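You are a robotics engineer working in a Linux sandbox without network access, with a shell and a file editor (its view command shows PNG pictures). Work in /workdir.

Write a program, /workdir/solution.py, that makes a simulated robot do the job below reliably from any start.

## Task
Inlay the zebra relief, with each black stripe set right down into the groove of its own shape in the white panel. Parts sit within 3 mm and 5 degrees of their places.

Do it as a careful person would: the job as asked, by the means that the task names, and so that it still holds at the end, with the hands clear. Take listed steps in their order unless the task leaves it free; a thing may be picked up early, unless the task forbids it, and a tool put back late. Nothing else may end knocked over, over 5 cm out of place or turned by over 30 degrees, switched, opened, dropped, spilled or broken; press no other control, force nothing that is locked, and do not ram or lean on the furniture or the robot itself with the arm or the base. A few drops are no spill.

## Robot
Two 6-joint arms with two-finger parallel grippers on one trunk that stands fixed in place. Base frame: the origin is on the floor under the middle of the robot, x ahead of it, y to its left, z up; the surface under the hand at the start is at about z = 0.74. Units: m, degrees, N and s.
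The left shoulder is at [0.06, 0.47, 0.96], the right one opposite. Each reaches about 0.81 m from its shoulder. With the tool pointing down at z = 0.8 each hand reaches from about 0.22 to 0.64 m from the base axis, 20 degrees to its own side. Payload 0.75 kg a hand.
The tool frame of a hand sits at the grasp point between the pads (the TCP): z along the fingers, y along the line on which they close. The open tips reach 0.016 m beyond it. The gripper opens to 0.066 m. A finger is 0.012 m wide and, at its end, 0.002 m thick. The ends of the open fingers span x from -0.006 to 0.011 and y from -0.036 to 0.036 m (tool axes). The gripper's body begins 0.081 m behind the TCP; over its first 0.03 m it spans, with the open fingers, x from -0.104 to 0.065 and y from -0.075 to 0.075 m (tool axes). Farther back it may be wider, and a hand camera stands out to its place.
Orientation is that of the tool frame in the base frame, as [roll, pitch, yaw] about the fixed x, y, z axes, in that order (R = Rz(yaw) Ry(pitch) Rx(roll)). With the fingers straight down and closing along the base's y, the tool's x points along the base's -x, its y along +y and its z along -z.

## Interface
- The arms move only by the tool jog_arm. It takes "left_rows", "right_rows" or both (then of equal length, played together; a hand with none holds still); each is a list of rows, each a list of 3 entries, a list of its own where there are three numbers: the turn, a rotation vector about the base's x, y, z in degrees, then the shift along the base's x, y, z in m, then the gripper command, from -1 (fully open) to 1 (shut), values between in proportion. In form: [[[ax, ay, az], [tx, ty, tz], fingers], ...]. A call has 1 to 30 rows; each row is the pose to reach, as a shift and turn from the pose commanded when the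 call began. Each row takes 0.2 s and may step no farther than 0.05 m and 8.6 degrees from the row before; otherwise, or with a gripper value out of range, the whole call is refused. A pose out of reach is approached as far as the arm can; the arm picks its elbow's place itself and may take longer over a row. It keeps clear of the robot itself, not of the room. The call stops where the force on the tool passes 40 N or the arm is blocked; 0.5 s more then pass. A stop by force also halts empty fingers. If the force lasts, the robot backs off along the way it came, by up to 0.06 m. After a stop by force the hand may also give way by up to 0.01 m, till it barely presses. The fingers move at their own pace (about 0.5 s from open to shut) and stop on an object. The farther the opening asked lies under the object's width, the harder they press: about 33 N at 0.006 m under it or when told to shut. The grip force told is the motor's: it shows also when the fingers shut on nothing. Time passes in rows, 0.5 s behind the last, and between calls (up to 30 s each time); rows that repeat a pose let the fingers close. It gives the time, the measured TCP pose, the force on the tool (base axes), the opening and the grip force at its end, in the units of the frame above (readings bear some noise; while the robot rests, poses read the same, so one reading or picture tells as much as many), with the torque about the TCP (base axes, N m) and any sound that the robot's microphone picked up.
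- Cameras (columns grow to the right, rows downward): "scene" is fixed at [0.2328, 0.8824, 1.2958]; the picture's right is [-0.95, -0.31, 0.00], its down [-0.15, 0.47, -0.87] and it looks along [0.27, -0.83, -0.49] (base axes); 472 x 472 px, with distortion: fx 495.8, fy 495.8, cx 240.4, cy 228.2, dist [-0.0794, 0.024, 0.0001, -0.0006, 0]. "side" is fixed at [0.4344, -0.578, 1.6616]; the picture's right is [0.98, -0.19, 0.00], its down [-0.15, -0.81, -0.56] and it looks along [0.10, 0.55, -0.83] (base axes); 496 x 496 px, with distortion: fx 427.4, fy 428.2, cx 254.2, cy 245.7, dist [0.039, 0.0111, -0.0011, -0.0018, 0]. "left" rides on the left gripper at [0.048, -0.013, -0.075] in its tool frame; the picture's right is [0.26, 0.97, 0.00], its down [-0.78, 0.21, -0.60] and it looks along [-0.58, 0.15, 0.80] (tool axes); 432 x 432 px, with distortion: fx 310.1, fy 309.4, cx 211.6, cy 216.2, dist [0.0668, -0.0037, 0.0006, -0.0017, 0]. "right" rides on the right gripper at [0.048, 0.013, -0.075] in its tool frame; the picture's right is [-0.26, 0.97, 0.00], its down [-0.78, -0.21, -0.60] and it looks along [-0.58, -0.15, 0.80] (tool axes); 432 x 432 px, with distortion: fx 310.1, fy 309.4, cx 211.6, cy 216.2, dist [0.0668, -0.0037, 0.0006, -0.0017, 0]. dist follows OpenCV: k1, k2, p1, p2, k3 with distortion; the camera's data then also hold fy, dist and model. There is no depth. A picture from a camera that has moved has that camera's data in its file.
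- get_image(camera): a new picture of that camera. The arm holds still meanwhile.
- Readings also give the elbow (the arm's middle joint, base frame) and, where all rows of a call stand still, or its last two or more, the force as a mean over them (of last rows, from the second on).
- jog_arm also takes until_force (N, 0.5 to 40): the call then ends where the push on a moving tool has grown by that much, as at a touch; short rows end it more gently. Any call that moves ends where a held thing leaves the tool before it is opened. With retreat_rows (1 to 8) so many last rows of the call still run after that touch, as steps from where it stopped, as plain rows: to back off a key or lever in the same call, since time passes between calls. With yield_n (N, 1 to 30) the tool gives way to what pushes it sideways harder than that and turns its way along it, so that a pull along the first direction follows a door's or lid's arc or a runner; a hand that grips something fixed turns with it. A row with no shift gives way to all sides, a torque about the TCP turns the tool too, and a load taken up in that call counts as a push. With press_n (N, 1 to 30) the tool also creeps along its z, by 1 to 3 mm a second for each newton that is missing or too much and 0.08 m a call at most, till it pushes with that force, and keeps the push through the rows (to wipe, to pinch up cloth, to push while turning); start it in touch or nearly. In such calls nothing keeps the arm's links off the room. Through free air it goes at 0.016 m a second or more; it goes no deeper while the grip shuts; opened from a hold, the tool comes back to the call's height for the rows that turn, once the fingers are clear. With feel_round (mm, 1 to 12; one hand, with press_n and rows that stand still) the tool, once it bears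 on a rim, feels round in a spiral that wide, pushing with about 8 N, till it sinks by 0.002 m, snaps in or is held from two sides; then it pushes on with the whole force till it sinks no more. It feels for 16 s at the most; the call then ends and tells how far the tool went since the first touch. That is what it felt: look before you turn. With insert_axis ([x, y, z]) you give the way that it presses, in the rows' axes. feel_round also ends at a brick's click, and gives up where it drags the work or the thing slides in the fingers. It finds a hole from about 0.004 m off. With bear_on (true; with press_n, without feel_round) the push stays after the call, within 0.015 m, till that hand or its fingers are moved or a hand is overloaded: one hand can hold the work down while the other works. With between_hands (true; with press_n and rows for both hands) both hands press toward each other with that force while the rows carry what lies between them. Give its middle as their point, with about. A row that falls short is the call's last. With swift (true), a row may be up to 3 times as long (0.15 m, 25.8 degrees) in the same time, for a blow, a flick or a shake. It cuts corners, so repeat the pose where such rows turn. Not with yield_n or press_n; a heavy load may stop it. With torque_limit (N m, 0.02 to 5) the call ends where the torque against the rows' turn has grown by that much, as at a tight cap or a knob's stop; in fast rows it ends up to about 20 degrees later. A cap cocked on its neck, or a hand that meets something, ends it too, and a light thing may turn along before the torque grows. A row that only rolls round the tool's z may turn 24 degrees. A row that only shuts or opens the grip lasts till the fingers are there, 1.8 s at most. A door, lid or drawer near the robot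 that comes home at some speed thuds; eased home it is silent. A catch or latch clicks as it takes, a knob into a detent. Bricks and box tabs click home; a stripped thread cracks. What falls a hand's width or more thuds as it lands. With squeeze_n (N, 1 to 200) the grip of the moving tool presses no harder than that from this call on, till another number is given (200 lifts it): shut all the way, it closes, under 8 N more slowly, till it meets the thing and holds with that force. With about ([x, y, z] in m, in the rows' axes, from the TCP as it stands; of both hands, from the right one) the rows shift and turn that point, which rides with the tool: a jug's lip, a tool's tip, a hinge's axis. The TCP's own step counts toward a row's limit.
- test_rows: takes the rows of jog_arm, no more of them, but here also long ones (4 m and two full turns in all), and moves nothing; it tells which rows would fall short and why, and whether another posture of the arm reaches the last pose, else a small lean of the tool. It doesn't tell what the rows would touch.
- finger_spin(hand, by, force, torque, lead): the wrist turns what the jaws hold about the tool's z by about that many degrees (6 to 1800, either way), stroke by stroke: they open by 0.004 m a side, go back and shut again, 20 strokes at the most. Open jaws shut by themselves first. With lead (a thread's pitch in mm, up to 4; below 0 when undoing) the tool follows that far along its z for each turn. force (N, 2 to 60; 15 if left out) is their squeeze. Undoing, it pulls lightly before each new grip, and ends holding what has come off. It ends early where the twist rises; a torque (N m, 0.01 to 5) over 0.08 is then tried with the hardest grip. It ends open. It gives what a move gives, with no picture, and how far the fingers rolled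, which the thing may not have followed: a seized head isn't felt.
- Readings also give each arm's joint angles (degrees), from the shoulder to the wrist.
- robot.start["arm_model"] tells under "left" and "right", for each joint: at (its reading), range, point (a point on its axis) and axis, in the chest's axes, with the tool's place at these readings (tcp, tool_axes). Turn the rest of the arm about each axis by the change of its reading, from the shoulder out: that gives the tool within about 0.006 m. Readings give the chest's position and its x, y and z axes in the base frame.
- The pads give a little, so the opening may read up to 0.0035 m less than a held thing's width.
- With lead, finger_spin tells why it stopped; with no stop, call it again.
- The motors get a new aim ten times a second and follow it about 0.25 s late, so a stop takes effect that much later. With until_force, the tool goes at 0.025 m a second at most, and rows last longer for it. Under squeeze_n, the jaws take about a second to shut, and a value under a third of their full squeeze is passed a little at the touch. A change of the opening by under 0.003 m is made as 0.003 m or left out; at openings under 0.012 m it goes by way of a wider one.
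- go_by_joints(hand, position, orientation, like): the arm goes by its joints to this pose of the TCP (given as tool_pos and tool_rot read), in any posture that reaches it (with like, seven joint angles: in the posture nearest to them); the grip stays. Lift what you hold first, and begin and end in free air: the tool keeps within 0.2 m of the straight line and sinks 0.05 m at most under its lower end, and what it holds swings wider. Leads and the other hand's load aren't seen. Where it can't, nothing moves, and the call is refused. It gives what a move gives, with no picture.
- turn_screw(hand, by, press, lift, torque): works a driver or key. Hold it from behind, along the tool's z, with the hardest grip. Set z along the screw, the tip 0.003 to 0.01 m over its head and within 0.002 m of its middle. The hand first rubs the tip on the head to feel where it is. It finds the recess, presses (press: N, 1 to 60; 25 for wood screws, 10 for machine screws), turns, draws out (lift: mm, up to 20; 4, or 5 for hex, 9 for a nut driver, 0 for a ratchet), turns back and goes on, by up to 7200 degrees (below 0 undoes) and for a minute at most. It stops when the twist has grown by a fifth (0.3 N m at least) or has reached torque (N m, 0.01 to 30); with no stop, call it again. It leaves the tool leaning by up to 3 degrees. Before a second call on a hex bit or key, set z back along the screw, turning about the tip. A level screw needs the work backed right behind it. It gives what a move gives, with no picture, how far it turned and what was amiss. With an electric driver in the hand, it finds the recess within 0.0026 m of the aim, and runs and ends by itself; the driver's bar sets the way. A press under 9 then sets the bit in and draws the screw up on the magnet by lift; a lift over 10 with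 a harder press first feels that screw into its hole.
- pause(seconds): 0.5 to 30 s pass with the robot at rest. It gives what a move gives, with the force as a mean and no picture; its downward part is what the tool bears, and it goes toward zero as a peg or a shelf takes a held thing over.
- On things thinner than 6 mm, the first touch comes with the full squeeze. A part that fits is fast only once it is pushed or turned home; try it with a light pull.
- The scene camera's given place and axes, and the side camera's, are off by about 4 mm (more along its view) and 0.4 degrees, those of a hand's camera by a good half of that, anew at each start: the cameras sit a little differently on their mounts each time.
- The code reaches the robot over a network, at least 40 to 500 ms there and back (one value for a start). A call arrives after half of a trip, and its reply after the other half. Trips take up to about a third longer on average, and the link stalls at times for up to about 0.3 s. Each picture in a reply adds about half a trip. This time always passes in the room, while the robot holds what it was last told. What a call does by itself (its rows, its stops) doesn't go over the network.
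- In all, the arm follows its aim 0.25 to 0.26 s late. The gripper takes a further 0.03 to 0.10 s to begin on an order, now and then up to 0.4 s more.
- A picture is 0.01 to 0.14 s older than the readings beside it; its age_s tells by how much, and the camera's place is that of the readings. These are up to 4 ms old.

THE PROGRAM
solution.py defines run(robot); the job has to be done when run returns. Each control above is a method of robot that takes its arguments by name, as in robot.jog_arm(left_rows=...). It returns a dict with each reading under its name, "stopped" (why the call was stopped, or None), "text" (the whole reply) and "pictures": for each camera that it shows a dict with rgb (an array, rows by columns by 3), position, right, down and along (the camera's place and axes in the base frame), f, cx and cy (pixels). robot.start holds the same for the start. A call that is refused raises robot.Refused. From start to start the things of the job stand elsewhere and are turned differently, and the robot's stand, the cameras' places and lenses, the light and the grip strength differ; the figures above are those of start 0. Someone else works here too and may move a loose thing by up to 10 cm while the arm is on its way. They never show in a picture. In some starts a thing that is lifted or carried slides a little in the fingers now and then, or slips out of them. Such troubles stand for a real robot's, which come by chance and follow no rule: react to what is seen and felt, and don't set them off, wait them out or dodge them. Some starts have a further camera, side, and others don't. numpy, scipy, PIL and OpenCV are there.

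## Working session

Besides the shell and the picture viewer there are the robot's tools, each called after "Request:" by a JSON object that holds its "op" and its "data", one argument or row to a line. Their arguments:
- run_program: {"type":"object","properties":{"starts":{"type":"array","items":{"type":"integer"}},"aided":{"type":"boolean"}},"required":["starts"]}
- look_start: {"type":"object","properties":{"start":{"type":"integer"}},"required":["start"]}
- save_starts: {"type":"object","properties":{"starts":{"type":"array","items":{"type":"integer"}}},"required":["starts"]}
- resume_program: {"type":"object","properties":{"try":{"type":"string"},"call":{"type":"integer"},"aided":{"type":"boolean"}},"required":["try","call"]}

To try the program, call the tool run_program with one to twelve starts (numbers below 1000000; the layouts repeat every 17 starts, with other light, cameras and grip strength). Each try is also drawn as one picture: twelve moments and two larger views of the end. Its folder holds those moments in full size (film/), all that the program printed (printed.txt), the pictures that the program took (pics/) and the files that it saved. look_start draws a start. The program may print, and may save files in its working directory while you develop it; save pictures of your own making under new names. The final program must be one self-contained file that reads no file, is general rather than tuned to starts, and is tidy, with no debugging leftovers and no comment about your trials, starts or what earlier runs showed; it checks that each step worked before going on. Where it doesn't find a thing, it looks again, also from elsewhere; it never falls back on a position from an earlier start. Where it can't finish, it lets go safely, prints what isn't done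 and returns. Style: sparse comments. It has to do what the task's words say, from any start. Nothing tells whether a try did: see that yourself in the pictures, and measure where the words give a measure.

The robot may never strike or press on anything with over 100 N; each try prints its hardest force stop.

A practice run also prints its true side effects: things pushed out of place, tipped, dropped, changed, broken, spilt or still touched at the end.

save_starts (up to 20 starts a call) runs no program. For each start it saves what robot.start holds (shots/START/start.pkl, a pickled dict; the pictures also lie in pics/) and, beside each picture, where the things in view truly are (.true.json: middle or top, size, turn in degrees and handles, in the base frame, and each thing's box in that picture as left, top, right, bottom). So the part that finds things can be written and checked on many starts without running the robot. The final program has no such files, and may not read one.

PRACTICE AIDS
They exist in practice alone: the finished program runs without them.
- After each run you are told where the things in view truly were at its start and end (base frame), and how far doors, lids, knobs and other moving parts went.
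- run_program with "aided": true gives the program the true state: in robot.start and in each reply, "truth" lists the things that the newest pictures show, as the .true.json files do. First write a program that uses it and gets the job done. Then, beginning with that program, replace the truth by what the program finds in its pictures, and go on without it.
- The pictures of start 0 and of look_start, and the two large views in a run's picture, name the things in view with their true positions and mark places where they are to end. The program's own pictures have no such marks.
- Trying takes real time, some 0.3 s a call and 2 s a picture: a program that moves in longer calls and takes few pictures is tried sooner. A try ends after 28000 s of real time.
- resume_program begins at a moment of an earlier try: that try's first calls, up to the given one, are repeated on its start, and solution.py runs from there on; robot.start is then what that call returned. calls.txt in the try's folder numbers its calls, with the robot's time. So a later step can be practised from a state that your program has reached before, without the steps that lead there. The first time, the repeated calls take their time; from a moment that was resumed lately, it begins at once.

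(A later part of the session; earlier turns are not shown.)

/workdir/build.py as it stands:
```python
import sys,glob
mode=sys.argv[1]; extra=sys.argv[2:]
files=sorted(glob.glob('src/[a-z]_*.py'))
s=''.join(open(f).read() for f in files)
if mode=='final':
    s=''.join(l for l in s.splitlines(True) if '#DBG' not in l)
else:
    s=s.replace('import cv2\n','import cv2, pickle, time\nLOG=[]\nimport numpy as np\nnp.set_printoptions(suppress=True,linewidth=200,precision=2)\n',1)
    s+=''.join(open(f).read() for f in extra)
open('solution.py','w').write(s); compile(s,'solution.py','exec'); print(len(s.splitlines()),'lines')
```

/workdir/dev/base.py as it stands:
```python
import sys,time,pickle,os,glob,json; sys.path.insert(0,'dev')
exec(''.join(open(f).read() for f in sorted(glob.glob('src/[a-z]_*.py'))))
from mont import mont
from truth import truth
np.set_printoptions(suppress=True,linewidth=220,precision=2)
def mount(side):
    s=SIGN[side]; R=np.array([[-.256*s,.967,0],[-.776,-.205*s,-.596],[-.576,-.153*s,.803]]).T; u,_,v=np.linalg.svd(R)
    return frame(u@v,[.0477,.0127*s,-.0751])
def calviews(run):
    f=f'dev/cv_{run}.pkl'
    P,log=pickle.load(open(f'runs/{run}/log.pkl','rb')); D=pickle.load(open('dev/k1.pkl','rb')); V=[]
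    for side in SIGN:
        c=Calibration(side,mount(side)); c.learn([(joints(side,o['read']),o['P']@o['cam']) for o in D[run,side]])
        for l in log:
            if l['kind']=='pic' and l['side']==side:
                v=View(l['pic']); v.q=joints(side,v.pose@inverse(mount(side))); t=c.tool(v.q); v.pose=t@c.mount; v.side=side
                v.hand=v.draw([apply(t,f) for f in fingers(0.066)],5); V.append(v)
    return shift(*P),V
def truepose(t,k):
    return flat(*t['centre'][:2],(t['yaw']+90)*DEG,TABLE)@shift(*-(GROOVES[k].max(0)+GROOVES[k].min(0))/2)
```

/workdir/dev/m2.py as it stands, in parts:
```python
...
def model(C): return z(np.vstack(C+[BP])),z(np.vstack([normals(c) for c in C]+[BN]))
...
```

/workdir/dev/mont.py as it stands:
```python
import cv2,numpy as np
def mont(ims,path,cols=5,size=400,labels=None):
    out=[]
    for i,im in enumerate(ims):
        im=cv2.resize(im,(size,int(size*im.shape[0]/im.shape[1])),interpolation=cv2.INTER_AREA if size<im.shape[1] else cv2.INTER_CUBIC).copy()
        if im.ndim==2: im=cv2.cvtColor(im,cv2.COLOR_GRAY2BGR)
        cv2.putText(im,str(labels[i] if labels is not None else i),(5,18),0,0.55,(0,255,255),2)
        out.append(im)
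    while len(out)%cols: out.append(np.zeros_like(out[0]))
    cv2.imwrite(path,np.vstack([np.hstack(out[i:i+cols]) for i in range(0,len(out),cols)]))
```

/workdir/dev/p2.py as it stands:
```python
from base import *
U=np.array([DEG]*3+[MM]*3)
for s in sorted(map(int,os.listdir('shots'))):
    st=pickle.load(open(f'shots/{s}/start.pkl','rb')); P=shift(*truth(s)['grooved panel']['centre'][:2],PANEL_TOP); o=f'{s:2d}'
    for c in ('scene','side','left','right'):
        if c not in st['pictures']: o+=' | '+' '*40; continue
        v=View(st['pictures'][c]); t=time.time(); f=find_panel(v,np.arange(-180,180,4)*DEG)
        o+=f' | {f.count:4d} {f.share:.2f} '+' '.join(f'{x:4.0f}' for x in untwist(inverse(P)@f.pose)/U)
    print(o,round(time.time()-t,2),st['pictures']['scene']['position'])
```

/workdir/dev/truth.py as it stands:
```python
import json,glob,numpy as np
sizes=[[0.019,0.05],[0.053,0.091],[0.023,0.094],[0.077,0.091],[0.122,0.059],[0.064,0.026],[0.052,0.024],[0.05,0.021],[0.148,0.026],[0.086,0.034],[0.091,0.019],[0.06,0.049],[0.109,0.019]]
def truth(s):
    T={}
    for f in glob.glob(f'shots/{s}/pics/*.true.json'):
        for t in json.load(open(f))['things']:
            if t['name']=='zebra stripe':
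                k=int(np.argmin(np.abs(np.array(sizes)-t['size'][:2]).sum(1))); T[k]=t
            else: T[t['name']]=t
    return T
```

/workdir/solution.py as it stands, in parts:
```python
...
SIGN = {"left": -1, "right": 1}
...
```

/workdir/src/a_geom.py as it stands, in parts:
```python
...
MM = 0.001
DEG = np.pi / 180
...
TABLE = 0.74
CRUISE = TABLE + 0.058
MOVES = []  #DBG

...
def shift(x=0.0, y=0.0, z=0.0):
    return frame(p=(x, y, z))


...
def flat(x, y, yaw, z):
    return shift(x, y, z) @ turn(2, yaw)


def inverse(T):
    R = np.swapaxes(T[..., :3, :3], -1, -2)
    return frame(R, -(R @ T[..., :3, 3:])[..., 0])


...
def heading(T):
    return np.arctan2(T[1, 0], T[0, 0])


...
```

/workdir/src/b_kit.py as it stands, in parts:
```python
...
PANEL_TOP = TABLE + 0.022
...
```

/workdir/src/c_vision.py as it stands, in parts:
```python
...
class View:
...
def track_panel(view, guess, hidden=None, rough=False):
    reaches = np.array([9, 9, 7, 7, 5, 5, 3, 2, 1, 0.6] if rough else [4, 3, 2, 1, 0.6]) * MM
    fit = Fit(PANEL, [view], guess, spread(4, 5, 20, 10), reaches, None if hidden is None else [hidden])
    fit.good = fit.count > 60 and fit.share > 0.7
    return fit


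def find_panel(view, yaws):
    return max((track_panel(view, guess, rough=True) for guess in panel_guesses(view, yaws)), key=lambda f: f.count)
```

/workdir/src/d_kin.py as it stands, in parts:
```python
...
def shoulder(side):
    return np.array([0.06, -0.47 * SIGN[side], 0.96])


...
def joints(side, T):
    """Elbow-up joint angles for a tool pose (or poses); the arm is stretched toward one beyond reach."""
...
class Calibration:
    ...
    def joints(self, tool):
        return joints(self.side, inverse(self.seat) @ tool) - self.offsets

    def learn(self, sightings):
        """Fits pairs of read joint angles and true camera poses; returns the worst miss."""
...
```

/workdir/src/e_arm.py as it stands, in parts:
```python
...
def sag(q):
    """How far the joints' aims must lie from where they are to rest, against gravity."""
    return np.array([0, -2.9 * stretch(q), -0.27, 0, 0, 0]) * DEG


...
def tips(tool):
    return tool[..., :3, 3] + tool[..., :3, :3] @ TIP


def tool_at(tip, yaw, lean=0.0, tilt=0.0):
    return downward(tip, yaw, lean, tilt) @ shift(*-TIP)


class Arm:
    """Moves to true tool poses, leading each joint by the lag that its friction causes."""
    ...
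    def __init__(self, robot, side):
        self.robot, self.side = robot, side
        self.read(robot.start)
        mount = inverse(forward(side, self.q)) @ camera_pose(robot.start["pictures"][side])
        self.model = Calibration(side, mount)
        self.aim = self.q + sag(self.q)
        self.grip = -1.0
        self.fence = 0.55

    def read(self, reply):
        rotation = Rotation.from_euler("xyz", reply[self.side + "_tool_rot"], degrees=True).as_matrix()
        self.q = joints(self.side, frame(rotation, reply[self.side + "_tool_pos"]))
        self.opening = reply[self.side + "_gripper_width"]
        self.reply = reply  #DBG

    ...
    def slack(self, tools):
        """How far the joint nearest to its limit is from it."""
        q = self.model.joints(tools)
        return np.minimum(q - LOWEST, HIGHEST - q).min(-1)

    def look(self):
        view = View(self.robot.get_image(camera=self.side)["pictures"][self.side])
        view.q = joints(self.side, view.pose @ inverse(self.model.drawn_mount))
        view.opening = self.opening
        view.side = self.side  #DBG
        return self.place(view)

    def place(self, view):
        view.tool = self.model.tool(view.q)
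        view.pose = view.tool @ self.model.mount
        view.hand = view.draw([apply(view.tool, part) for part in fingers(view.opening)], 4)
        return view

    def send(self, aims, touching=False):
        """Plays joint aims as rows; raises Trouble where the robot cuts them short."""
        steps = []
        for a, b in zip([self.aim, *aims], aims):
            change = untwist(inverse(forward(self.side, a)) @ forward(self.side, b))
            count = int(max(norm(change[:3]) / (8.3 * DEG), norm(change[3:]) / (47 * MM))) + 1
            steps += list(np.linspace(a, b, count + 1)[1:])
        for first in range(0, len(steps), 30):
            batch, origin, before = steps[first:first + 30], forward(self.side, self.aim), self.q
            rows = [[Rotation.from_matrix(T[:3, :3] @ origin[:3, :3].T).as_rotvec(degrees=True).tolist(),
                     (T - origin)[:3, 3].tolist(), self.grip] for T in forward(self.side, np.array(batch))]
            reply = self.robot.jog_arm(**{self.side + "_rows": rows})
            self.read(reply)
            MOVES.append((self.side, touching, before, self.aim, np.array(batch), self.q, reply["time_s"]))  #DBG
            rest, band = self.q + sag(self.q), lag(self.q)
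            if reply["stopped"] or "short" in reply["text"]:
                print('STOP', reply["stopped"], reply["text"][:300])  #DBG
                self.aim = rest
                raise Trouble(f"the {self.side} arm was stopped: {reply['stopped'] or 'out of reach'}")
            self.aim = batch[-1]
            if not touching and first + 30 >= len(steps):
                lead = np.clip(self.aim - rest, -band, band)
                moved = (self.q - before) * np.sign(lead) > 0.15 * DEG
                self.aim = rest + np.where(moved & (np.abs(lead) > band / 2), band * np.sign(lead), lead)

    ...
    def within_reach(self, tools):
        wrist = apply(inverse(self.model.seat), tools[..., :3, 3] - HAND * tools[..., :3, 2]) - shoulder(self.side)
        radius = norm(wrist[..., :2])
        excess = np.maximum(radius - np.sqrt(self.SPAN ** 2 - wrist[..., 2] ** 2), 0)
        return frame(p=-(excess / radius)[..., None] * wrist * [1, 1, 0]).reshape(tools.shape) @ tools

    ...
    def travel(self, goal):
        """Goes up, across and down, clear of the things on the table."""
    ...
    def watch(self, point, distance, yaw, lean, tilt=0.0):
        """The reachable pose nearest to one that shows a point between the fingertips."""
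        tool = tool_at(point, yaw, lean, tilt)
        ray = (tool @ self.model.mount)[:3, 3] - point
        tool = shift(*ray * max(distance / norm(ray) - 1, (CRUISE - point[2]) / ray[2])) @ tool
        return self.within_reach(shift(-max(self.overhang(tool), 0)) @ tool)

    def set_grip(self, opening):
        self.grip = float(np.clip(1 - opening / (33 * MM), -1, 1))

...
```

View /workdir/view/t.png

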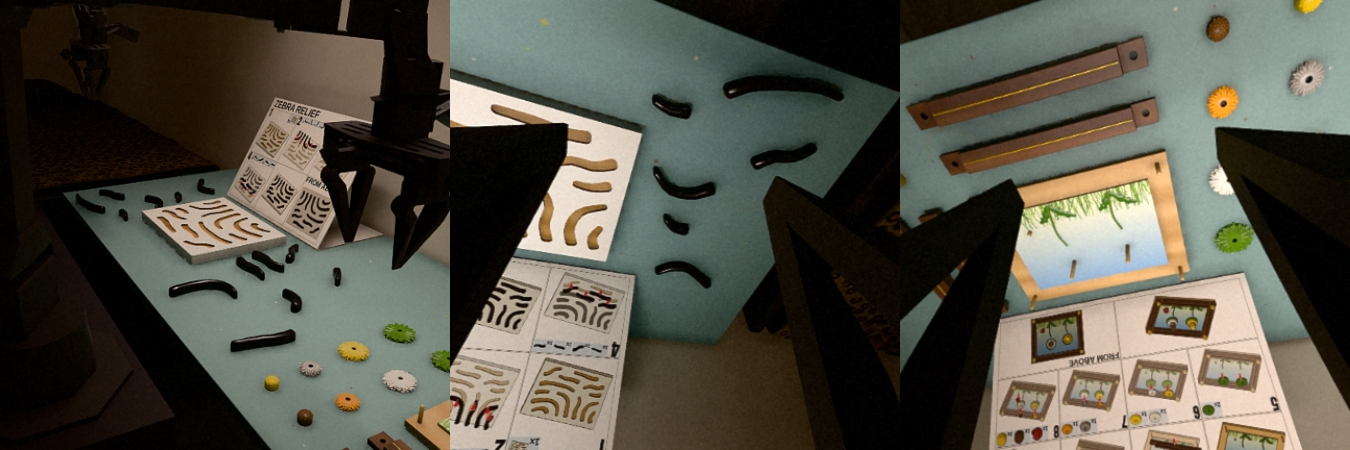

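```bash
cd /workdir; sed -i "s/P=shift(\*truth(s)/P=shift(*truth(s%17)/; s/for s in sorted(map(int,os.listdir('shots'))):/for s in sorted(map(int,os.listdir('shots')))[26:]:/" dev/p2.py; python dev/p2.py; python - <<'E'
import pickle,os
for s in sorted(map(int,os.listdir('shots'))):
    st=pickle.load(open(f'shots/{s}/start.pkl','rb')); print(s,st['left_tool_pos'],st['left_tool_rot'],st['right_tool_pos'],st['right_tool_rot'],st.get('chest position'),list(st['pictures']))
E
```

```text
26 | 1298 0.95    1    0    0   -1   14    8 | 1351 0.99   -0   -0    0    3   -4   -2 |  643 0.68   -5    2   -3  -24  -45    3 |  168 0.19    1   -0  108  238 -519   -5 0.44 [ 0.   -1.04  1.24]
27 | 1296 0.95    0   -0    0   -2   -3   -3 | 1354 0.99    0    0    0    2   -1   -1 |  606 0.72    0   -0   -4   -8  -10   -4 |  569 0.65   -3   -1   -0    4  -17   -0 0.48 [ 0.13 -0.79  1.22]
28 | 1330 0.97    0   -0    0    3   -5    0 |  923 0.68    0   -0    0    3    5    6 |  589 0.75    3   -5    1   35   14   -6 |  576 0.69   -0    1   -3    1   -9   -1 0.45 [0.   0.93 1.18]
29 | 1361 1.00   -0    0    0   -1    0   10 | 1365 1.00    0    0    0   -1    2   -2 |  868 0.75    1    0   -1   -1    7   -4 |  452 0.33    1    2  112  154  -90   -2 0.5 [0.25 0.99 1.12]
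30 | 1354 0.99    0    0    0   -0   -0   -6 | 1086 0.80    0   -0   -0   -3    0   -3 |  358 0.56    2   -2   -5   -8   -1   -3 |  552 0.65    2   -1   -2   11   11    7 0.47 [0.09 0.91 1.11]
31 | 1336 0.98   -0   -0    0   -1   -2   -0 | 1224 0.90    0   -0    0    8    6   -2 |  960 0.73    3   -0    3   10   29   -3 |  729 0.63    0    0   -2   -1   -6   -0 0.52 [ 0.14 -0.87  1.12]
32 | 1306 0.96   -0   -0   -0   -3   -7   -1 |  791 0.58   -0   -0    0    6   -8    1 |  142 0.11    1   -2   17   47  240   -4 |  627 0.75    0    2   -1   -8   -1   -4 0.47 [0.02 0.88 1.23]
33 | 1342 0.98   -0   -0   -0    1   -1    1 |  864 0.63    0    0    0   -2    1   -2 |  423 0.68   -1   -1   -1    4  -13    5 |  682 0.63    2    1    3  -19   30    3 0.5 [0.01 0.84 1.08]
46 | 1355 0.99    0   -0    0    5   -2   -2 |  587 0.43   -0   -0   -0   10    4   -0 |  470 0.69    1    1   -1   -3    6   -8 |  280 0.21    4    0  175  -44  -90    7 0.52 [0.14 0.94 1.18]
63 | 1337 0.98    0   -0    0   -5    7   -0 | 1093 0.80   -0    0   -0   -7   -3    1 |  702 0.74    1    1   -1   -1    7   -4 |  271 0.20    3    0  175  -37  -92    4 0.56 [ 0.16 -0.81  1.13]
80 | 1354 0.99    0   -0    0    9    2    2 | 1357 0.99   -0    0    0    7    1    2 |  701 0.67    1    1   -1   -4    6   -2 |  308 0.23   -0   -1  -33   74 -208   -1 0.55 [0.14 0.96 1.11]
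0 [0.3704, 0.1941, 1.0274] [179.5, -0.5, 179.9] [0.2819, -0.0695, 1.0656] [-179.4, -0.4, -179.8] [0.0002, -0.0001, 0.9601] ['scene', 'right', 'left', 'side']
1 [0.417, 0.3973, 1.0411] [179.9, -0.5, 179.9] [0.3527, -0.025, 0.9549] [-179.2, -0.5, -179.9] [-0.0001, -0.0, 0.9601] ['scene', 'right', 'left', 'side']
2 [0.3747, 0.1862, 1.0054] [179.5, -0.5, 179.9] [0.2845, -0.0554, 1.0681] [-179.4, -0.3, -179.8] [0.0, 0.0001, 0.9599] ['scene', 'right', 'left', 'side']
3 [0.3436, 0.2383, 1.0217] [179.7, -0.3, 179.9] [0.352, -0.0337, 0.9958] [-179.2, -0.5, -179.8] [-0.0001, 0.0, 0.9598] ['scene', 'right', 'left', 'side']
4 [0.3465, 0.35, 1.0609] [179.9, -0.6, 180.0] [0.353, -0.0135, 0.9544] [-179.3, -0.5, -179.9] [0.0002, -0.0, 0.9601] ['scene', 'right', 'left', 'side']
5 [0.3548, 0.2215, 1.0522] [179.5, -0.5, 180.0] [0.3488, -0.0583, 0.9882] [-179.3, -0.5, 180.0] [0.0001, 0.0001, 0.96] ['scene', 'right', 'left', 'side']
6 [0.3779, 0.2584, 1.0294] [179.6, -0.5, 179.9] [0.3411, -0.0942, 1.0353] [-179.4, -0.4, 180.0] [-0.0001, -0.0002, 0.9602] ['scene', 'right', 'left', 'side']
7 [0.3788, 0.1781, 0.9901] [179.7, -0.4, 180.0] [0.3465, -0.0717, 1.0083] [-179.3, -0.4, -180.0] [0.0, -0.0002, 0.96] ['scene', 'right', 'left', 'side']
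8 [0.4348, 0.2917, 1.0356] [179.7, -0.8, 180.0] [0.3499, -0.0534, 0.9905] [-179.3, -0.4, 180.0] [0.0001, 0.0, 0.96] ['scene', 'right', 'left', 'side']
9 [0.4037, 0.2766, 1.0496] [179.7, -0.5, 179.9] [0.3365, -0.1098, 0.9987] [-179.3, -0.5, -179.9] [0.0, 0.0001, 0.96] ['scene', 'right', 'left', 'side']
10 [0.4302, 0.2464, 0.9849] [179.7, -0.5, -180.0] [0.3286, -0.1319, 1.0155] [-179.4, -0.4, -179.9] [-0.0, -0.0001, 0.96] ['scene', 'right', 'left', 'side']
11 [0.4079, 0.3762, 1.0754] [179.9, -0.6, 180.0] [0.2878, -0.0391, 1.0767] [-179.3, -0.3, 180.0] [-0.0, 0.0001, 0.96] ['scene', 'right', 'left', 'side']
12 [0.3942, 0.2449, 1.0512] [179.7, -0.4, 180.0] [0.3449, -0.0782, 1.0292] [-179.4, -0.6, -179.8] [0.0, -0.0, 0.9598] ['scene', 'right', 'left', 'side']
13 [0.3712, 0.2814, 1.0842] [179.7, -0.5, 179.9] [0.2865, -0.0446, 1.0571] [-179.3, -0.3, -179.9] [0.0, 0.0001, 0.96] ['scene', 'right', 'left', 'side']
14 [0.3184, 0.1543, 1.0371] [179.6, -0.4, 179.9] [0.2827, -0.0639, 1.0695] [-179.3, -0.4, -179.9] [-0.0, -0.0001, 0.9599] ['scene', 'right', 'left', 'side']
15 [0.3929, 0.2605, 1.0338] [179.7, -0.6, 180.0] [0.3529, -0.02, 0.9551] [-179.3, -0.4, -179.8] [-0.0001, -0.0001, 0.9598] ['scene', 'right', 'left', 'side']
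16 [0.3457, 0.2353, 0.9985] [179.6, -0.5, 179.9] [0.3424, -0.0901, 1.0355] [-179.4, -0.5, -179.8] [-0.0, -0.0001, 0.9598] ['scene', 'right', 'left', 'side']
17 [0.3558, 0.22, 1.0675] [179.6, -0.5, 179.9] [0.3469, -0.0704, 1.0161] [-179.4, -0.4, -179.9] [-0.0002, -0.0001, 0.9601] ['scene', 'right', 'left', 'side']
18 [0.382, 0.298, 1.0713] [179.7, -0.5, -180.0] [0.3442, -0.0834, 0.9932] [-179.3, -0.5, -179.9] [-0.0001, -0.0, 0.9599] ['scene', 'right', 'left', 'side']
19 [0.363, 0.2086, 0.9995] [179.5, -0.5, -180.0] [0.3432, -0.0864, 1.0024] [-179.4, -0.4, -180.0] [-0.0, -0.0001, 0.96] ['scene', 'right', 'left', 'side']
20 [0.3843, 0.2829, 1.0575] [179.7, -0.5, 180.0] [0.3445, -0.0818, 1.0141] [-179.4, -0.4, -179.8] [0.0, -0.0, 0.9599] ['scene', 'right', 'left', 'side']
21 [0.4049, 0.3812, 1.014] [179.9, -0.6, 180.0] [0.2863, -0.0441, 1.0559] [-179.4, -0.4, -179.9] [0.0, 0.0001, 0.9599] ['scene', 'right', 'left', 'side']
22 [0.3504, 0.2284, 0.9927] [179.5, -0.5, 180.0] [0.3433, -0.0862, 1.0069] [-179.4, -0.4, -180.0] [-0.0001, -0.0, 0.96] ['scene', 'right', 'left', 'side']
23 [0.3198, 0.1534, 1.0669] [179.4, -0.4, 179.9] [0.2761, -0.0888, 1.0818] [-179.6, -0.3, -179.9] [-0.0, -0.0001, 0.9599] ['scene', 'right', 'left', 'side']
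24 [0.3386, 0.2465, 1.0642] [179.6, -0.4, 180.0] [0.3325, -0.1218, 1.0028] [-179.4, -0.4, -180.0] [0.0, 0.0, 0.9599] ['scene', 'right', 'left', 'side']
25 [0.3834, 0.2219, 1.0248] [179.6, -0.6, 180.0] [0.2791, -0.0798, 1.0532] [-179.4, -0.2, -179.9] [-0.0, -0.0, 0.96] ['scene', 'right', 'left', 'side']
26 [0.3093, 0.172, 1.0701] [179.6, -0.4, 179.9] [0.3562, -0.6817, 1.0333] [178.8, -1.7, 180.0] [-0.0001, 0.0001, 0.9599] ['scene', 'right', 'left', 'side']
27 [0.3944, 0.206, 1.0154] [179.7, -0.3, -179.9] [0.3315, -0.1245, 1.0163] [-179.4, -0.4, -179.9] [-0.0002, 0.0001, 0.96] ['scene', 'right', 'left', 'side']
28 [0.4167, 0.3022, 1.0636] [179.8, -0.6, 179.9] [0.3514, -0.0405, 0.955] [-179.3, -0.4, -179.9] [0.0001, -0.0001, 0.9602] ['scene', 'right', 'left', 'side']
29 [0.3568, 0.2184, 1.0402] [179.6, -0.4, 179.9] [0.2803, -0.0733, 1.0656] [-179.5, -0.5, -179.8] [0.0001, 0.0002, 0.96] ['scene', 'right', 'left', 'side']
30 [0.3634, 0.262, 1.0361] [179.6, -0.5, 179.9] [0.3396, -0.1001, 1.0275] [-179.4, -0.4, -179.9] [-0.0, 0.0001, 0.96] ['scene', 'right', 'left', 'side']
31 [0.3172, 0.1568, 1.0371] [179.6, -0.5, 179.9] [0.2783, -0.081, 1.0553] [-179.3, -0.4, -179.9] [0.0, -0.0001, 0.9601] ['scene', 'right', 'left', 'side']
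32 [0.4327, 0.3713, 0.9986] [-180.0, -0.5, 179.9] [0.3499, -0.05, 0.991] [-179.4, -0.5, -179.8] [-0.0001, -0.0, 0.96] ['scene', 'right', 'left', 'side']
33 [0.4205, 0.2317, 0.994] [179.7, -0.5, 180.0] [0.2852, -0.0508, 1.0536] [-179.3, -0.3, 180.0] [0.0, -0.0, 0.9598] ['scene', 'right', 'left', 'side']
46 [0.4331, 0.2874, 0.992] [179.8, -0.5, 179.9] [0.2798, -0.0758, 1.0852] [-179.4, -0.5, -179.8] [-0.0001, -0.0001, 0.96] ['scene', 'right', 'left', 'side']
63 [0.3829, 0.264, 1.0405] [179.7, -0.4, 179.9] [0.2813, -0.0686, 1.0628] [-179.5, -0.6, -179.8] [0.0, -0.0001, 0.9599] ['scene', 'right', 'left', 'side']
80 [0.3446, 0.2372, 1.0334] [179.7, -0.4, -180.0] [0.3497, -0.0493, 0.9867] [-179.5, -0.7, -179.8] [0.0002, -0.0002, 0.9601] ['scene', 'right', 'left', 'side']
```

```bash
cd /workdir; python - <<'E'
s=open('src/e_arm.py').read()
s=s.replace('''        self.grip = -1.0
        self.fence = 0.55
''','''        self.grip, self.fence, self.parked = -1.0, 0.55, False
''')
s=s.replace('''        view.side = self.side  #DBG
''','''        view.side = self.side  #DBG
        view.time = self.reply["time_s"]  #DBG
        VIEWS.append(view)  #DBG
''')
s=s.replace('''        steps = []
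        for a, b''','''        steps, self.parked = [], False
        for a, b''')
s=s.replace('''        excess = np.maximum(radius - np.sqrt(self.SPAN ** 2 - wrist[..., 2] ** 2), 0)
''','''        excess = radius - np.clip(radius, 0.2, np.sqrt(self.SPAN ** 2 - wrist[..., 2] ** 2))
''')
s=s.replace('''    def set_grip(self, opening):''','''    def park(self):
        if not self.parked:
            self.travel(tool_at(shoulder(self.side) * [0, 0.9, 1] + [0.3, 0, 0], 0))
            self.parked = True

    def set_grip(self, opening):''')
s=s.replace('''        self.aim = self.q + sag(self.q)
        self.grip''','''        self.aim = self.q + sag(self.q)
        self.grip''')
open('src/e_arm.py','w').write(s)
s=open('src/a_geom.py').read()
s=s.replace('MOVES = []  #DBG','MOVES, VIEWS = [], []  #DBG')
open('src/a_geom.py','w').write(s)
E
cat > dev/x5.py <<'E'

# Ways to look for the left arm, mirrored for the right one: distance, yaw, lean and tilt.
PANEL_LOOKS = [(0.33, -50, -15, 0), (0.22, 70, -15, 12), (0.22, -10, -10, -12), (0.20, -45, 25, 0),
               (0.25, -100, -20, 10), (0.25, -140, -5, 0)]
TABLE_LOOKS = [(0.25, 0.20, 0.33, -75, -30), (0.20, 0.36, 0.36, -75, -20), (0.34, 0.47, 0.33, -105, -20),
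               (0.75, 0.46, 0.36, -90, -25), (0.62, 0.37, 0.36, -90, -20), (0.56, 0.30, 0.36, -90, -30)]
def level(T,z): return flat(*T[:2,3],heading(T),z)
def run(robot):
    A={k:Arm(robot,k) for k in SIGN}
    fits=[find_panel(View(robot.start['pictures'][c]),np.arange(-180,180,4)*DEG) for c in ('scene','side') if c in robot.start['pictures']]
    P=level(max(fits,key=lambda f:f.count).pose,PANEL_TOP); print(P)
    for a in A.values(): a.fence=P[0,3]+.125
    for side,other in (('left','right'),('right','left')):
        A[other].park(); a=A[side]; s=-SIGN[side]; S=[]
        for d,yaw,lean,tilt in PANEL_LOOKS:
            T=a.watch(P[:3,3]+[-.03,.04*s,0],d,s*yaw*DEG,lean*DEG,s*tilt*DEG); a.travel(T); v=a.look()
            f=track_panel(v,P,rough=True); how='t'
            if not f.good: f=find_panel(v,heading(P)+np.arange(-9,10,3)*DEG); how='s'
            if f.good: S.append((v.q,P@inverse(f.pose)@v.pose)); w=a.model.learn(S)/MM
            print(side,how,f.count,round(f.share,2),round(w,2),a.reply['time_s'],(tips(a.tool)-tips(T))/MM,a.q/DEG)
        print(a.model.values/np.r_[[DEG]*9,[MM]*3,[DEG]*3,[MM]*3])
        for x,y,d,yaw,lean in TABLE_LOOKS:
            T=a.watch(np.array([x,s*y,TABLE]),d,s*yaw*DEG,lean*DEG); a.travel(T); v=a.look()
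            print(side,a.reply['time_s'],(tips(a.tool)-tips(T))/MM,a.q/DEG)
    for v in VIEWS: A[v.side].place(v); v.rgb=v.rgb.astype(np.uint8)
    pickle.dump((P,[v.__dict__ for v in VIEWS],{k:a.model.values for k,a in A.items()}),open('log.pkl','wb'))
E
cat > dev/fake0.py <<'E'
from base import *
exec(open('dev/x5.py').read())
class R: start=pickle.load(open('shots/26/start.pkl','rb'))
for P in (shift(.542,.055,PANEL_TOP),shift(.442,.105,PANEL_TOP)):
  for side in SIGN:
    a=Arm(R,side); s=-SIGN[side]; a.fence=P[0,3]+.125
    def follow(tools,touching=False):
        q=a.model.joints(np.array(tools)); print(side,len(q),'slack',(a.slack(np.array(tools)).min()/DEG).round(),'step',(np.abs(np.diff(np.vstack([a.q,q]),axis=0)).max(0)/DEG).round(),tips(tools[-1]),(q[-1]/DEG).round()); a.q=q[-1]
    a.follow=follow; a.park()
    for d,yaw,lean,tilt in PANEL_LOOKS: a.travel(a.watch(P[:3,3]+[-.03,.04*s,0],d,s*yaw*DEG,lean*DEG,s*tilt*DEG))
    for x,y,d,yaw,lean in TABLE_LOOKS: a.travel(a.watch(np.array([x,s*y,TABLE]),d,s*yaw*DEG,lean*DEG))
    a.parked=False; a.park()
E
python dev/fake0.py
```

```text
left 9 slack 31.0 step [6. 4. 7. 0. 3. 6.] [0.3  0.42 0.96] [ 11. -19. 126.  -0.  73.  11.]
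left 11 slack 2.0 step [ 5. 10. 19.  1. 10.  3.] [0.43 0.14 0.98] [ 43.  45.  34.  -2. 116.  -8.]
left 18 slack 2.0 step [0. 1. 0. 1. 2. 7.] [0.48 0.1  0.87] [ 34.  56.  34.  18.  97. 107.]
left 12 slack 2.0 step [1. 1. 2. 2. 1. 7.] [0.48 0.11 0.87] [35. 51. 44. 15. 90. 23.]
left 8 slack 17.0 step [1. 4. 9. 3. 9. 7.] [0.45 0.14 0.82] [ 39.  26. 102.   5.  27. -10.]
left 11 slack 17.0 step [1. 2. 6. 4. 8. 5.] [0.47 0.12 0.9 ] [ 49.  46.  49. -22.  91. -48.]
left 7 slack 2.0 step [2. 4. 8. 3. 5. 8.] [0.54 0.14 0.9 ] [  36.   52.   34.   -5.   92. -104.]
left 11 slack 17.0 step [ 3.  9. 15.  3.  6.  9.] [0.23 0.18 0.97] [ 64.  18.  86.  -6. 105. -11.]
left 8 slack 20.0 step [2. 6. 7. 0. 3. 3.] [0.16 0.38 0.99] [ 53. -28. 129.  -7.  98. -22.]
left 7 slack 27.0 step [ 7.  3.  1.  3.  5. 10.] [0.32 0.5  0.96] [ 10. -19. 128. -21.  71. -88.]
left 10 slack 2.0 step [ 0. 11. 20.  1.  9.  3.] [0.6  0.47 1.  ] [  9.  45.  34. -25. 104. -86.]
left 3 slack 2.0 step [2. 1. 1. 2. 1. 2.] [0.58 0.4  0.99] [ 16.  44.  34. -20. 107. -79.]
left 5 slack 2.0 step [3. 2. 3. 2. 3. 3.] [0.53 0.29 1.  ] [ 32.  46.  34. -28. 115. -66.]
left 14 slack 10.0 step [2. 5. 9. 4. 3. 8.] [0.3  0.42 0.96] [ 11. -19. 126.  -0.  73.  11.]
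right 9 slack 37.0 step [7. 4. 6. 0. 2. 7.] [ 0.3  -0.42  0.96] [ 11. -19. 126.  -0.  73.  11.]
right 12 slack 2.0 step [ 5. 10. 19.  1. 10.  2.] [ 0.38 -0.1   0.98] [ 50.  45.  34.  -0. 116.  -1.]
right 18 slack 2.0 step [0. 1. 0. 1. 2. 7.] [ 0.44 -0.04  0.87] [ 42.  56.  34.  18.  95. 114.]
right 12 slack 2.0 step [1. 1. 1. 2. 1. 7.] [ 0.44 -0.04  0.87] [43. 56. 34. 15. 92. 32.]
right 8 slack 7.0 step [1. 3. 6. 4. 8. 4.] [ 0.45 -0.03  0.82] [49. 38. 79. -3. 37.  6.]
right 11 slack 2.0 step [1. 2. 5. 4. 8. 7.] [ 0.43 -0.06  0.9 ] [ 56.  54.  34. -21.  99. -45.]
right 7 slack 2.0 step [2. 3. 5. 3. 5. 8.] [ 0.49 -0.08  0.9 ] [ 44.  53.  34.  -5.  93. -96.]
right 10 slack 17.0 step [ 2.  8. 15.  3.  5.  9.] [ 0.23 -0.18  0.96] [ 64.  18.  86.  -6. 105. -11.]
right 8 slack 20.0 step [2. 6. 7. 0. 3. 3.] [ 0.16 -0.38  0.99] [ 54. -29. 130.  -7.  98. -21.]
right 7 slack 27.0 step [ 7.  3.  1.  3.  5. 11.] [ 0.32 -0.5   0.96] [ 10. -19. 128. -21.  70. -88.]
right 10 slack 2.0 step [ 0. 11. 20.  1.  9.  3.] [ 0.6  -0.47  0.99] [  9.  45.  34. -25. 104. -86.]
right 3 slack 2.0 step [2. 1. 1. 2. 1. 2.] [ 0.59 -0.4   0.99] [ 16.  44.  34. -20. 106. -79.]
right 5 slack 2.0 step [3. 2. 3. 2. 3. 3.] [ 0.53 -0.28  0.99] [ 32.  46.  34. -28. 115. -66.]
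right 14 slack 10.0 step [2. 5. 9. 4. 3. 8.] [ 0.3  -0.42  0.96] [ 11. -19. 126.  -0.  73.  11.]
left 9 slack 31.0 step [6. 4. 7. 0. 3. 6.] [0.3  0.42 0.96] [ 11. -19. 126.  -0.  73.  11.]
left 9 slack 19.0 step [ 6.  7. 11.  1.  6.  3.] [0.36 0.16 0.98] [ 46.  27.  65.  -1. 103.  -4.]
left 18 slack 19.0 step [1. 1. 1. 1. 2. 6.] [0.44 0.11 0.87] [ 36.  44.  58.  18.  86. 105.]
left 12 slack 27.0 step [1. 2. 3. 2. 2. 8.] [0.38 0.16 0.87] [37. 26. 88. 16. 70. 20.]
left 8 slack 7.0 step [1. 2. 5. 3. 8. 6.] [0.35 0.19 0.82] [ 44.  11. 128.   2.  17.  -3.]
left 11 slack 15.0 step [2. 2. 5. 4. 8. 7.] [0.37 0.17 0.9 ] [ 54.  24.  88. -22.  77. -37.]
left 7 slack 44.0 step [2. 2. 3. 3. 3. 9.] [0.44 0.19 0.9 ] [  38.   25.   83.   -5.   71. -100.]
left 10 slack 17.0 step [ 3.  3.  4.  3.  5. 10.] [0.23 0.18 0.97] [ 64.  18.  86.  -6. 105. -11.]
left 8 slack 20.0 step [2. 6. 7. 0. 3. 3.] [0.16 0.38 0.99] [ 53. -28. 129.  -7.  98. -22.]
left 7 slack 27.0 step [ 7.  3.  1.  3.  5. 10.] [0.32 0.5  0.96] [ 10. -19. 128. -21.  71. -88.]
left 8 slack 29.0 step [ 0.  7. 11.  1.  5.  2.] [0.54 0.47 1.  ] [ 11.  27.  65. -25.  93. -79.]
left 3 slack 25.0 step [2. 1. 2. 2. 1. 2.] [0.54 0.4  0.99] [ 17.  30.  58. -19.  97. -74.]
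left 4 slack 2.0 step [ 4.  6. 10.  2.  6.  3.] [0.53 0.29 1.  ] [ 32.  46.  34. -28. 115. -66.]
left 14 slack 10.0 step [2. 5. 9. 4. 3. 8.] [0.3  0.42 0.96] [ 11. -19. 126.  -0.  73.  11.]
right 9 slack 37.0 step [7. 4. 6. 0. 2. 7.] [ 0.3  -0.42  0.96] [ 11. -19. 126.  -0.  73.  11.]
right 13 slack 2.0 step [ 6. 10. 19.  0. 10.  2.] [ 0.3  -0.05  0.98] [ 59.  45.  34.   3. 116.  10.]
right 18 slack 2.0 step [1. 1. 0. 1. 2. 6.] [0.37 0.02 0.87] [ 50.  56.  34.  19.  92. 122.]
right 12 slack 2.0 step [1. 0. 0. 2. 1. 7.] [0.36 0.03 0.87] [53. 56. 34. 16. 90. 42.]
right 8 slack 8.0 step [1. 3. 6. 4. 8. 3.] [0.35 0.02 0.82] [ 62.  36.  84. -12.  37.  25.]
right 11 slack 2.0 step [ 1.  2.  5.  5.  7. 10.] [ 0.35 -0.01  0.9 ] [ 66.  54.  34. -20. 103. -35.]
right 7 slack 2.0 step [2. 3. 6. 2. 5. 8.] [ 0.41 -0.02  0.9 ] [ 54.  53.  34.  -5.  94. -86.]
right 10 slack 15.0 step [ 2.  8. 13.  3.  4.  9.] [ 0.23 -0.18  0.96] [ 64.  18.  86.  -6. 105. -11.]
right 8 slack 20.0 step [2. 6. 7. 0. 3. 3.] [ 0.16 -0.38  0.99] [ 54. -29. 130.  -7.  98. -21.]
right 7 slack 27.0 step [ 7.  3.  1.  3.  5. 11.] [ 0.32 -0.5   0.96] [ 10. -19. 128. -21.  70. -88.]
right 8 slack 29.0 step [ 0.  7. 11.  1.  5.  2.] [ 0.54 -0.47  0.99] [ 11.  27.  65. -25.  93. -79.]
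right 3 slack 25.0 step [2. 1. 2. 2. 1. 2.] [ 0.54 -0.4   0.99] [ 17.  30.  58. -19.  97. -74.]
right 4 slack 2.0 step [ 4.  6. 10.  2.  6.  3.] [ 0.53 -0.28  0.99] [ 32.  46.  34. -28. 115. -66.]
right 14 slack 10.0 step [2. 5. 9. 4. 3. 8.] [ 0.3  -0.42  0.96] [ 11. -19. 126.  -0.  73.  11.]
```

```bash
cd /workdir; python build.py dbg dev/x5.py
```

```text
638 lines
```

Request:
{"op": "run_program", "data": {
  "starts": [0,1,2,3,4,5,8,26,11,12,15,16]
}}

```text
start 0: the program ran to its end; ended at 78 s after 50 calls; force stops 0; side effects: none; picture: runs/012_start0/film.png
truly, at the start (base frame, m): zebra stripe middle [0.624, 0.298, 0.749], turned -145.0 degrees; zebra stripe middle [0.484, 0.285, 0.749], turned 12.0 degrees; zebra stripe middle [0.569, -0.213, 0.749], turned -11.0 degrees; zebra stripe middle [0.555, 0.407, 0.749], turned -41.0 degrees; zebra stripe middle [0.336, -0.221, 0.749], turned -133.0 degrees; zebra stripe middle [0.494, -0.322, 0.749], turned 113.0 degrees; zebra stripe middle [0.721, -0.372, 0.749], turned -32.0 degrees; zebra stripe middle [0.351, 0.18, 0.749], turned 79.0 degrees; zebra stripe middle [0.354, 0.364, 0.749], turned -129.0 degrees; zebra stripe middle [0.453, 0.421, 0.749], turned 96.0 degrees; zebra stripe middle [0.505, -0.177, 0.749], turned -65.0 degrees; zebra stripe middle [0.673, -0.16, 0.749], turned -84.0 degrees; zebra stripe middle [0.397, -0.375, 0.749], turned -165.0 degrees; grooved panel middle [0.542, 0.055, 0.751], turned -90.0 degrees
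truly, at the end (base frame, m): zebra stripe middle [0.624, 0.298, 0.749], turned -145.0 degrees; zebra stripe middle [0.484, 0.285, 0.749], turned 12.0 degrees; zebra stripe middle [0.569, -0.213, 0.749], turned -11.0 degrees; zebra stripe middle [0.555, 0.407, 0.749], turned -41.0 degrees; zebra stripe middle [0.336, -0.221, 0.749], turned -133.0 degrees; zebra stripe middle [0.494, -0.322, 0.749], turned 113.0 degrees; zebra stripe middle [0.721, -0.372, 0.749], turned -32.0 degrees; zebra stripe middle [0.351, 0.18, 0.749], turned 79.0 degrees; zebra stripe middle [0.354, 0.364, 0.749], turned -129.0 degrees; zebra stripe middle [0.453, 0.421, 0.749], turned 96.0 degrees; zebra stripe middle [0.505, -0.177, 0.749], turned -65.0 degrees; zebra stripe middle [0.673, -0.16, 0.749], turned -84.0 degrees; zebra stripe middle [0.397, -0.375, 0.749], turned -165.0 degrees; wide petal ring middle [0.517, -0.495, 0.744], turned -90.0 degrees; calyx middle [0.617, -0.49, 0.744], turned -90.0 degrees; small petal ring middle [0.432, -0.5, 0.744], turned -90.0 degrees
[[ 1.   -0.    0.    0.54]
 [ 0.    1.    0.    0.06]
 [ 0.    0.    1.    0.76]
 [ 0.    0.    0.    1.  ]]
left s 1205 0.97 0.0 6.8 [-4.49  2.64 -1.12] [ 42.33  44.48  35.05  -2.28 115.72  -8.49]
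left t 403 0.99 0.02 11.5 [ 4.89 -1.08  1.68] [ 34.04  58.38  30.3   18.39  98.83 104.22]
left t 879 1.0 0.16 15.2 [ -1.28   1.19 -16.39] [35.08 50.43 47.29 14.85 86.39 20.5 ]
left t 905 0.99 0.33 17.9 [-1.88  0.63 -3.95] [ 39.14  26.99 101.94   6.32  26.56 -13.07]
left t 1186 1.0 0.46 21.2 [-0.65 -1.63  0.01] [ 48.6   44.43  52.02 -20.17  88.16 -51.32]
left t 974 1.0 0.46 23.7 [0.01 0.17 0.05] [  35.56   51.64   36.5    -3.55   89.86 -108.12]
[ 0.02  0.26 -0.35 -0.81  0.71  3.04  0.04 -0.13 -0.   -2.03 -1.11 -0.14 -0.09 -0.25 -0.02  2.57 -2.63 -2.47]
left 27.0 [ 3.58 -2.25  0.58] [ 63.61  17.94  87.24  -5.12 103.38 -14.93]
left 29.6 [-1.1   1.   -0.47] [ 53.44 -29.92 131.43  -6.43  96.34 -24.12]
left 32.0 [-2.24  2.87  0.73] [  8.35 -19.35 129.2  -20.8   68.92 -92.17]
left 35.0 [ 0.11  1.85 -0.85] [  8.82  45.02  34.5  -24.83 102.83 -89.54]
left 36.8 [0.97 0.35 3.11] [ 15.09  43.33  35.71 -19.27 104.4  -82.45]
left 38.8 [ 0.63  2.17 -1.37] [ 31.58  44.33  37.53 -26.56 112.25 -69.01]
right t 1345 1.0 0.0 46.0 [ 0.21  1.31 -5.17] [ 49.49  45.    34.37  -0.26 116.13  -0.6 ]
right t 156 1.0 0.04 50.5 [-0.08 -0.53  1.07] [ 42.06  57.07  32.48  17.43  95.95 111.99]
right t 879 1.0 0.32 54.2 [ 0.42  0.47 -5.3 ] [43.04 56.82 32.67 15.15 92.88 30.5 ]
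right t 901 1.0 0.3 57.0 [ 0.7   2.04 -3.35] [49.34 39.68 77.31 -2.91 38.47  2.96]
right t 1120 1.0 0.36 60.3 [ 2.28 -1.06  5.21] [ 55.58  53.97  32.56 -21.85 100.56 -47.03]
right t 617 1.0 0.61 62.8 [-0.87 -0.49 -1.54] [ 44.47  52.65  34.21  -5.54  92.95 -98.29]
[-0.08 -0.25  0.31  0.87 -0.27  2.13 -0.19 -0.11 -0.    1.04 -0.49 -0.44 -0.11  0.33  0.01 -0.21  0.96 -0.47]
right 65.9 [1.08 0.52 2.74] [ 64.26  18.68  85.01  -6.57 105.6  -13.37]
right 68.5 [-1.83  0.14 -0.8 ] [ 55.05 -28.18 129.23  -7.79  98.03 -21.96]
right 71.0 [-0.11 -2.55 -1.97] [ 10.32 -18.5  128.05 -22.55  71.05 -89.51]
right 74.0 [ 0.29 -0.12 -3.18] [  9.74  45.45  33.64 -26.16 104.58 -88.62]
right 75.6 [ 0.84 -0.25  3.23] [ 15.92  45.12  31.79 -21.02 107.97 -81.81]
right 77.7 [-0.32  0.24  1.78] [ 32.62  45.61  33.91 -28.09 114.93 -67.76]

start 1: the program ran to its end; ended at 86 s after 50 calls; force stops 0; side effects: none; picture: runs/012_start1/film.png
truly, at the start (base frame, m): zebra stripe middle [0.487, 0.313, 0.749], turned 107.0 degrees; zebra stripe middle [0.386, 0.347, 0.749], turned 17.0 degrees; zebra stripe middle [0.468, -0.214, 0.749], turned -3.0 degrees; zebra stripe middle [0.465, 0.438, 0.749], turned -37.0 degrees; zebra stripe middle [0.272, -0.106, 0.749], turned 99.0 degrees; zebra stripe middle [0.423, -0.284, 0.749], turned 89.0 degrees; zebra stripe middle [0.559, -0.36, 0.749], turned 160.0 degrees; zebra stripe middle [0.259, 0.305, 0.749], turned 97.0 degrees; zebra stripe middle [0.281, 0.45, 0.749], turned 99.0 degrees; zebra stripe middle [0.347, 0.466, 0.749], turned 84.0 degrees; zebra stripe middle [0.385, -0.114, 0.749], turned -79.0 degrees; zebra stripe middle [0.521, -0.103, 0.749], turned -51.0 degrees; zebra stripe middle [0.34, -0.247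, 0.749], turned 63.0 degrees; grooved panel middle [0.442, 0.105, 0.751], turned -90.0 degrees; zebra leaflet middle [0.689, 0.151, 0.873], turned -87.0 degrees
truly, at the end (base frame, m): zebra stripe middle [0.487, 0.313, 0.749], turned 107.0 degrees; zebra stripe middle [0.386, 0.347, 0.749], turned 17.0 degrees; zebra stripe middle [0.468, -0.214, 0.749], turned -3.0 degrees; zebra stripe middle [0.465, 0.438, 0.749], turned -37.0 degrees; zebra stripe middle [0.272, -0.106, 0.749], turned 99.0 degrees; zebra stripe middle [0.423, -0.284, 0.749], turned 89.0 degrees; zebra stripe middle [0.559, -0.36, 0.749], turned 160.0 degrees; zebra stripe middle [0.259, 0.305, 0.749], turned 97.0 degrees; zebra stripe middle [0.281, 0.45, 0.749], turned 99.0 degrees; zebra stripe middle [0.347, 0.466, 0.749], turned 84.0 degrees; zebra stripe middle [0.385, -0.114, 0.749], turned -79.0 degrees; zebra stripe middle [0.521, -0.103, 0.749], turned -51.0 degrees; zebra stripe middle [0.34, -0.247, 0.749], turned 63.0 degrees; calyx middle [0.517, -0.44, 0.744], turned -90.0 degrees; wide petal ring middle [0.417, -0.445, 0.744], turned -90.0 degrees; calyx middle [0.527, -0.535, 0.744], turned -90.0 degrees
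[[ 1.   -0.    0.    0.44]
 [ 0.    1.    0.    0.1 ]
 [ 0.    0.    1.    0.76]
 [ 0.    0.    0.    1.  ]]
left s 1178 0.99 0.0 7.4 [ 7.41 -4.57 -3.09] [ 45.93  27.18  64.91  -1.15 103.17  -4.  ]
left t 694 0.99 0.02 12.7 [-2.53  3.15 -0.65] [ 34.33  43.1   59.14  21.51  86.22 106.47]
left t 945 1.0 0.02 16.8 [-0.18 -0.25  0.28] [34.87 26.23 86.78 19.62 72.32 21.89]
left t 948 1.0 0.08 19.8 [-0.09  1.11  0.55] [ 41.71   9.99 127.46   6.96  18.46  -2.57]
left t 1193 1.0 0.24 23.6 [ 0.68 -0.43  1.93] [ 52.88  23.43  87.01 -17.    78.16 -36.09]
left t 958 1.0 0.22 26.5 [ 0.6  -1.54  1.46] [ 37.24  24.01  83.7   -1.21  71.11 -97.99]
[ 1.    0.33 -0.59 -3.75 -0.22 -2.38  0.05  0.01 -0.04 -2.9  -4.46 -0.91 -0.14  0.04  0.02 -4.21 -0.25 -0.92]
left 30.0 [ 0.39 -1.04  0.25] [ 62.53  18.72  85.05  -1.98 105.71  -9.39]
left 33.0 [-1.32  0.33  0.48] [ 52.13 -28.19 128.76  -3.24  98.45 -19.44]
left 35.9 [ 0.64  1.41 -0.7 ] [  9.22 -19.13 127.91 -17.63  71.5  -85.54]
left 38.8 [-0.66  0.13  0.76] [ 10.95  27.63  63.54 -21.37  94.12 -76.51]
left 40.9 [ 1.15 -1.33  0.17] [ 16.34  32.21  54.55 -15.58  99.63 -72.55]
left 43.0 [ 1.22 -1.67 -2.32] [ 31.53  46.12  33.2  -23.88 115.75 -63.81]
right t 1333 1.0 0.0 50.9 [-0.3  -0.82 -6.88] [ 58.93  45.13  33.9    2.38 116.61   9.66]
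right t 223 1.0 0.05 55.9 [-2.38 -1.65 -2.39] [ 50.42  55.09  36.51  18.48  91.41 124.13]
right t 947 1.0 0.23 59.8 [ 0.27 -0.59  1.05] [52.71 55.51 33.66 15.24 90.5  44.71]
right t 921 1.0 0.22 62.9 [ 0.01 -1.65 -0.73] [ 61.97  35.77  83.82 -11.89  37.75  26.92]
right t 1131 1.0 0.28 66.5 [-0.76  1.21  0.74] [ 65.48  54.19  32.35 -19.79 104.34 -33.67]
right t 848 1.0 0.38 69.4 [-0.64  0.08  4.5 ] [ 53.84  51.83  34.16  -5.23  94.17 -83.96]
[-0.17  0.05  0.25  0.59 -0.45 -2.66 -0.06 -0.24 -0.01  0.83 -1.27 -0.01  0.05 -0.03 -0.02  0.05 -0.27  1.59]
right 72.9 [1.1  0.07 0.6 ] [ 63.99  18.1   85.71  -6.35 105.5   -8.77]
right 75.9 [-0.61  0.59  1.28] [ 53.58 -29.15 128.95  -7.53  98.57 -18.76]
right 78.7 [ 0.06  0.46 -2.28] [ 10.31 -18.39 127.51 -22.01  71.19 -84.99]
right 81.7 [-0.43 -1.74 -1.66] [ 11.43  27.68  64.04 -25.4   93.93 -76.89]
right 83.7 [ 1.17 -1.03  0.66] [ 16.94  31.24  56.45 -19.85  98.51 -72.63]
right 85.9 [ 1.25 -0.61  3.9 ] [ 32.36  45.43  33.3  -28.49 115.33 -63.75]

start 2: the program ran to its end; ended at 81 s after 50 calls; force stops 0; side effects: none; picture: runs/012_start2/film.png
truly, at the start (base frame, m): zebra stripe middle [0.643, 0.275, 0.749], turned -25.0 degrees; zebra stripe middle [0.496, 0.299, 0.749], turned -4.0 degrees; zebra stripe middle [0.572, -0.237, 0.749], turned -3.0 degrees; zebra stripe middle [0.604, 0.379, 0.749], turned -13.0 degrees; zebra stripe middle [0.348, -0.218, 0.749], turned 103.0 degrees; zebra stripe middle [0.498, -0.256, 0.749], turned 72.0 degrees; zebra stripe middle [0.648, -0.291, 0.749], turned -97.0 degrees; zebra stripe middle [0.384, 0.238, 0.749], turned 95.0 degrees; zebra stripe middle [0.349, 0.368, 0.749], turned 93.0 degrees; zebra stripe middle [0.459, 0.428, 0.749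], turned -77.0 degrees; zebra stripe middle [0.468, -0.17, 0.749], turned 159.0 degrees; zebra stripe middle [0.639, -0.175, 0.749], turned 29.0 degrees; zebra stripe middle [0.44, -0.373, 0.749], turned -86.0 degrees; grooved panel middle [0.542, 0.055, 0.751], turned -90.0 degrees
truly, at the end (base frame, m): zebra stripe middle [0.643, 0.275, 0.749], turned -25.0 degrees; zebra stripe middle [0.496, 0.299, 0.749], turned -4.0 degrees; zebra stripe middle [0.572, -0.237, 0.749], turned -3.0 degrees; zebra stripe middle [0.604, 0.379, 0.749], turned -13.0 degrees; zebra stripe middle [0.348, -0.218, 0.749], turned 103.0 degrees; zebra stripe middle [0.498, -0.256, 0.749], turned 72.0 degrees; zebra stripe middle [0.648, -0.291, 0.749], turned -97.0 degrees; zebra stripe middle [0.384, 0.238, 0.749], turned 95.0 degrees; zebra stripe middle [0.349, 0.368, 0.749], turned 93.0 degrees; zebra stripe middle [0.459, 0.428, 0.749], turned -77.0 degrees; zebra stripe middle [0.468, -0.17, 0.749], turned 159.0 degrees; zebra stripe middle [0.639, -0.175, 0.749], turned 29.0 degrees; zebra stripe middle [0.44, -0.373, 0.749], turned -86.0 degrees; wide petal ring middle [0.517, -0.495, 0.744], turned -90.0 degrees; calyx middle [0.617, -0.49, 0.744], turned -90.0 degrees; small petal ring middle [0.432, -0.5, 0.744], turned -90.0 degrees
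[[ 1.    0.    0.    0.54]
 [-0.    1.    0.    0.06]
 [ 0.    0.    1.    0.76]
 [ 0.    0.    0.    1.  ]]
left t 1232 1.0 0.0 6.9 [-3.69  4.15 -7.29] [ 42.59  44.79  34.34  -2.47 116.    -8.14]
left t 378 1.0 0.04 11.7 [ 0.7  -2.48 -0.83] [ 32.99  57.17  32.19  21.14  99.51 110.95]
left t 916 1.0 0.03 15.3 [-1.23  1.49 -6.93] [33.37 51.18 42.92 17.67 91.69 27.13]
left t 973 1.0 0.16 18.2 [ 1.57 -0.77  3.  ] [ 37.57  26.07 100.73   9.15  29.95  -7.14]
left t 1205 1.0 0.25 21.6 [ 1.36  0.6  -0.54] [ 46.97  45.6   48.62 -17.93  91.82 -45.81]
left t 951 1.0 0.25 24.2 [-1.47 -0.39 -1.02] [  34.58   51.91   34.95   -1.57   93.35 -101.3 ]
[  0.95   0.77  -0.47  -2.93  -1.24  -3.88   0.17  -0.43  -0.04 -10.41   5.77   0.19  -0.28  -0.21   0.03   0.78   1.08   1.25]
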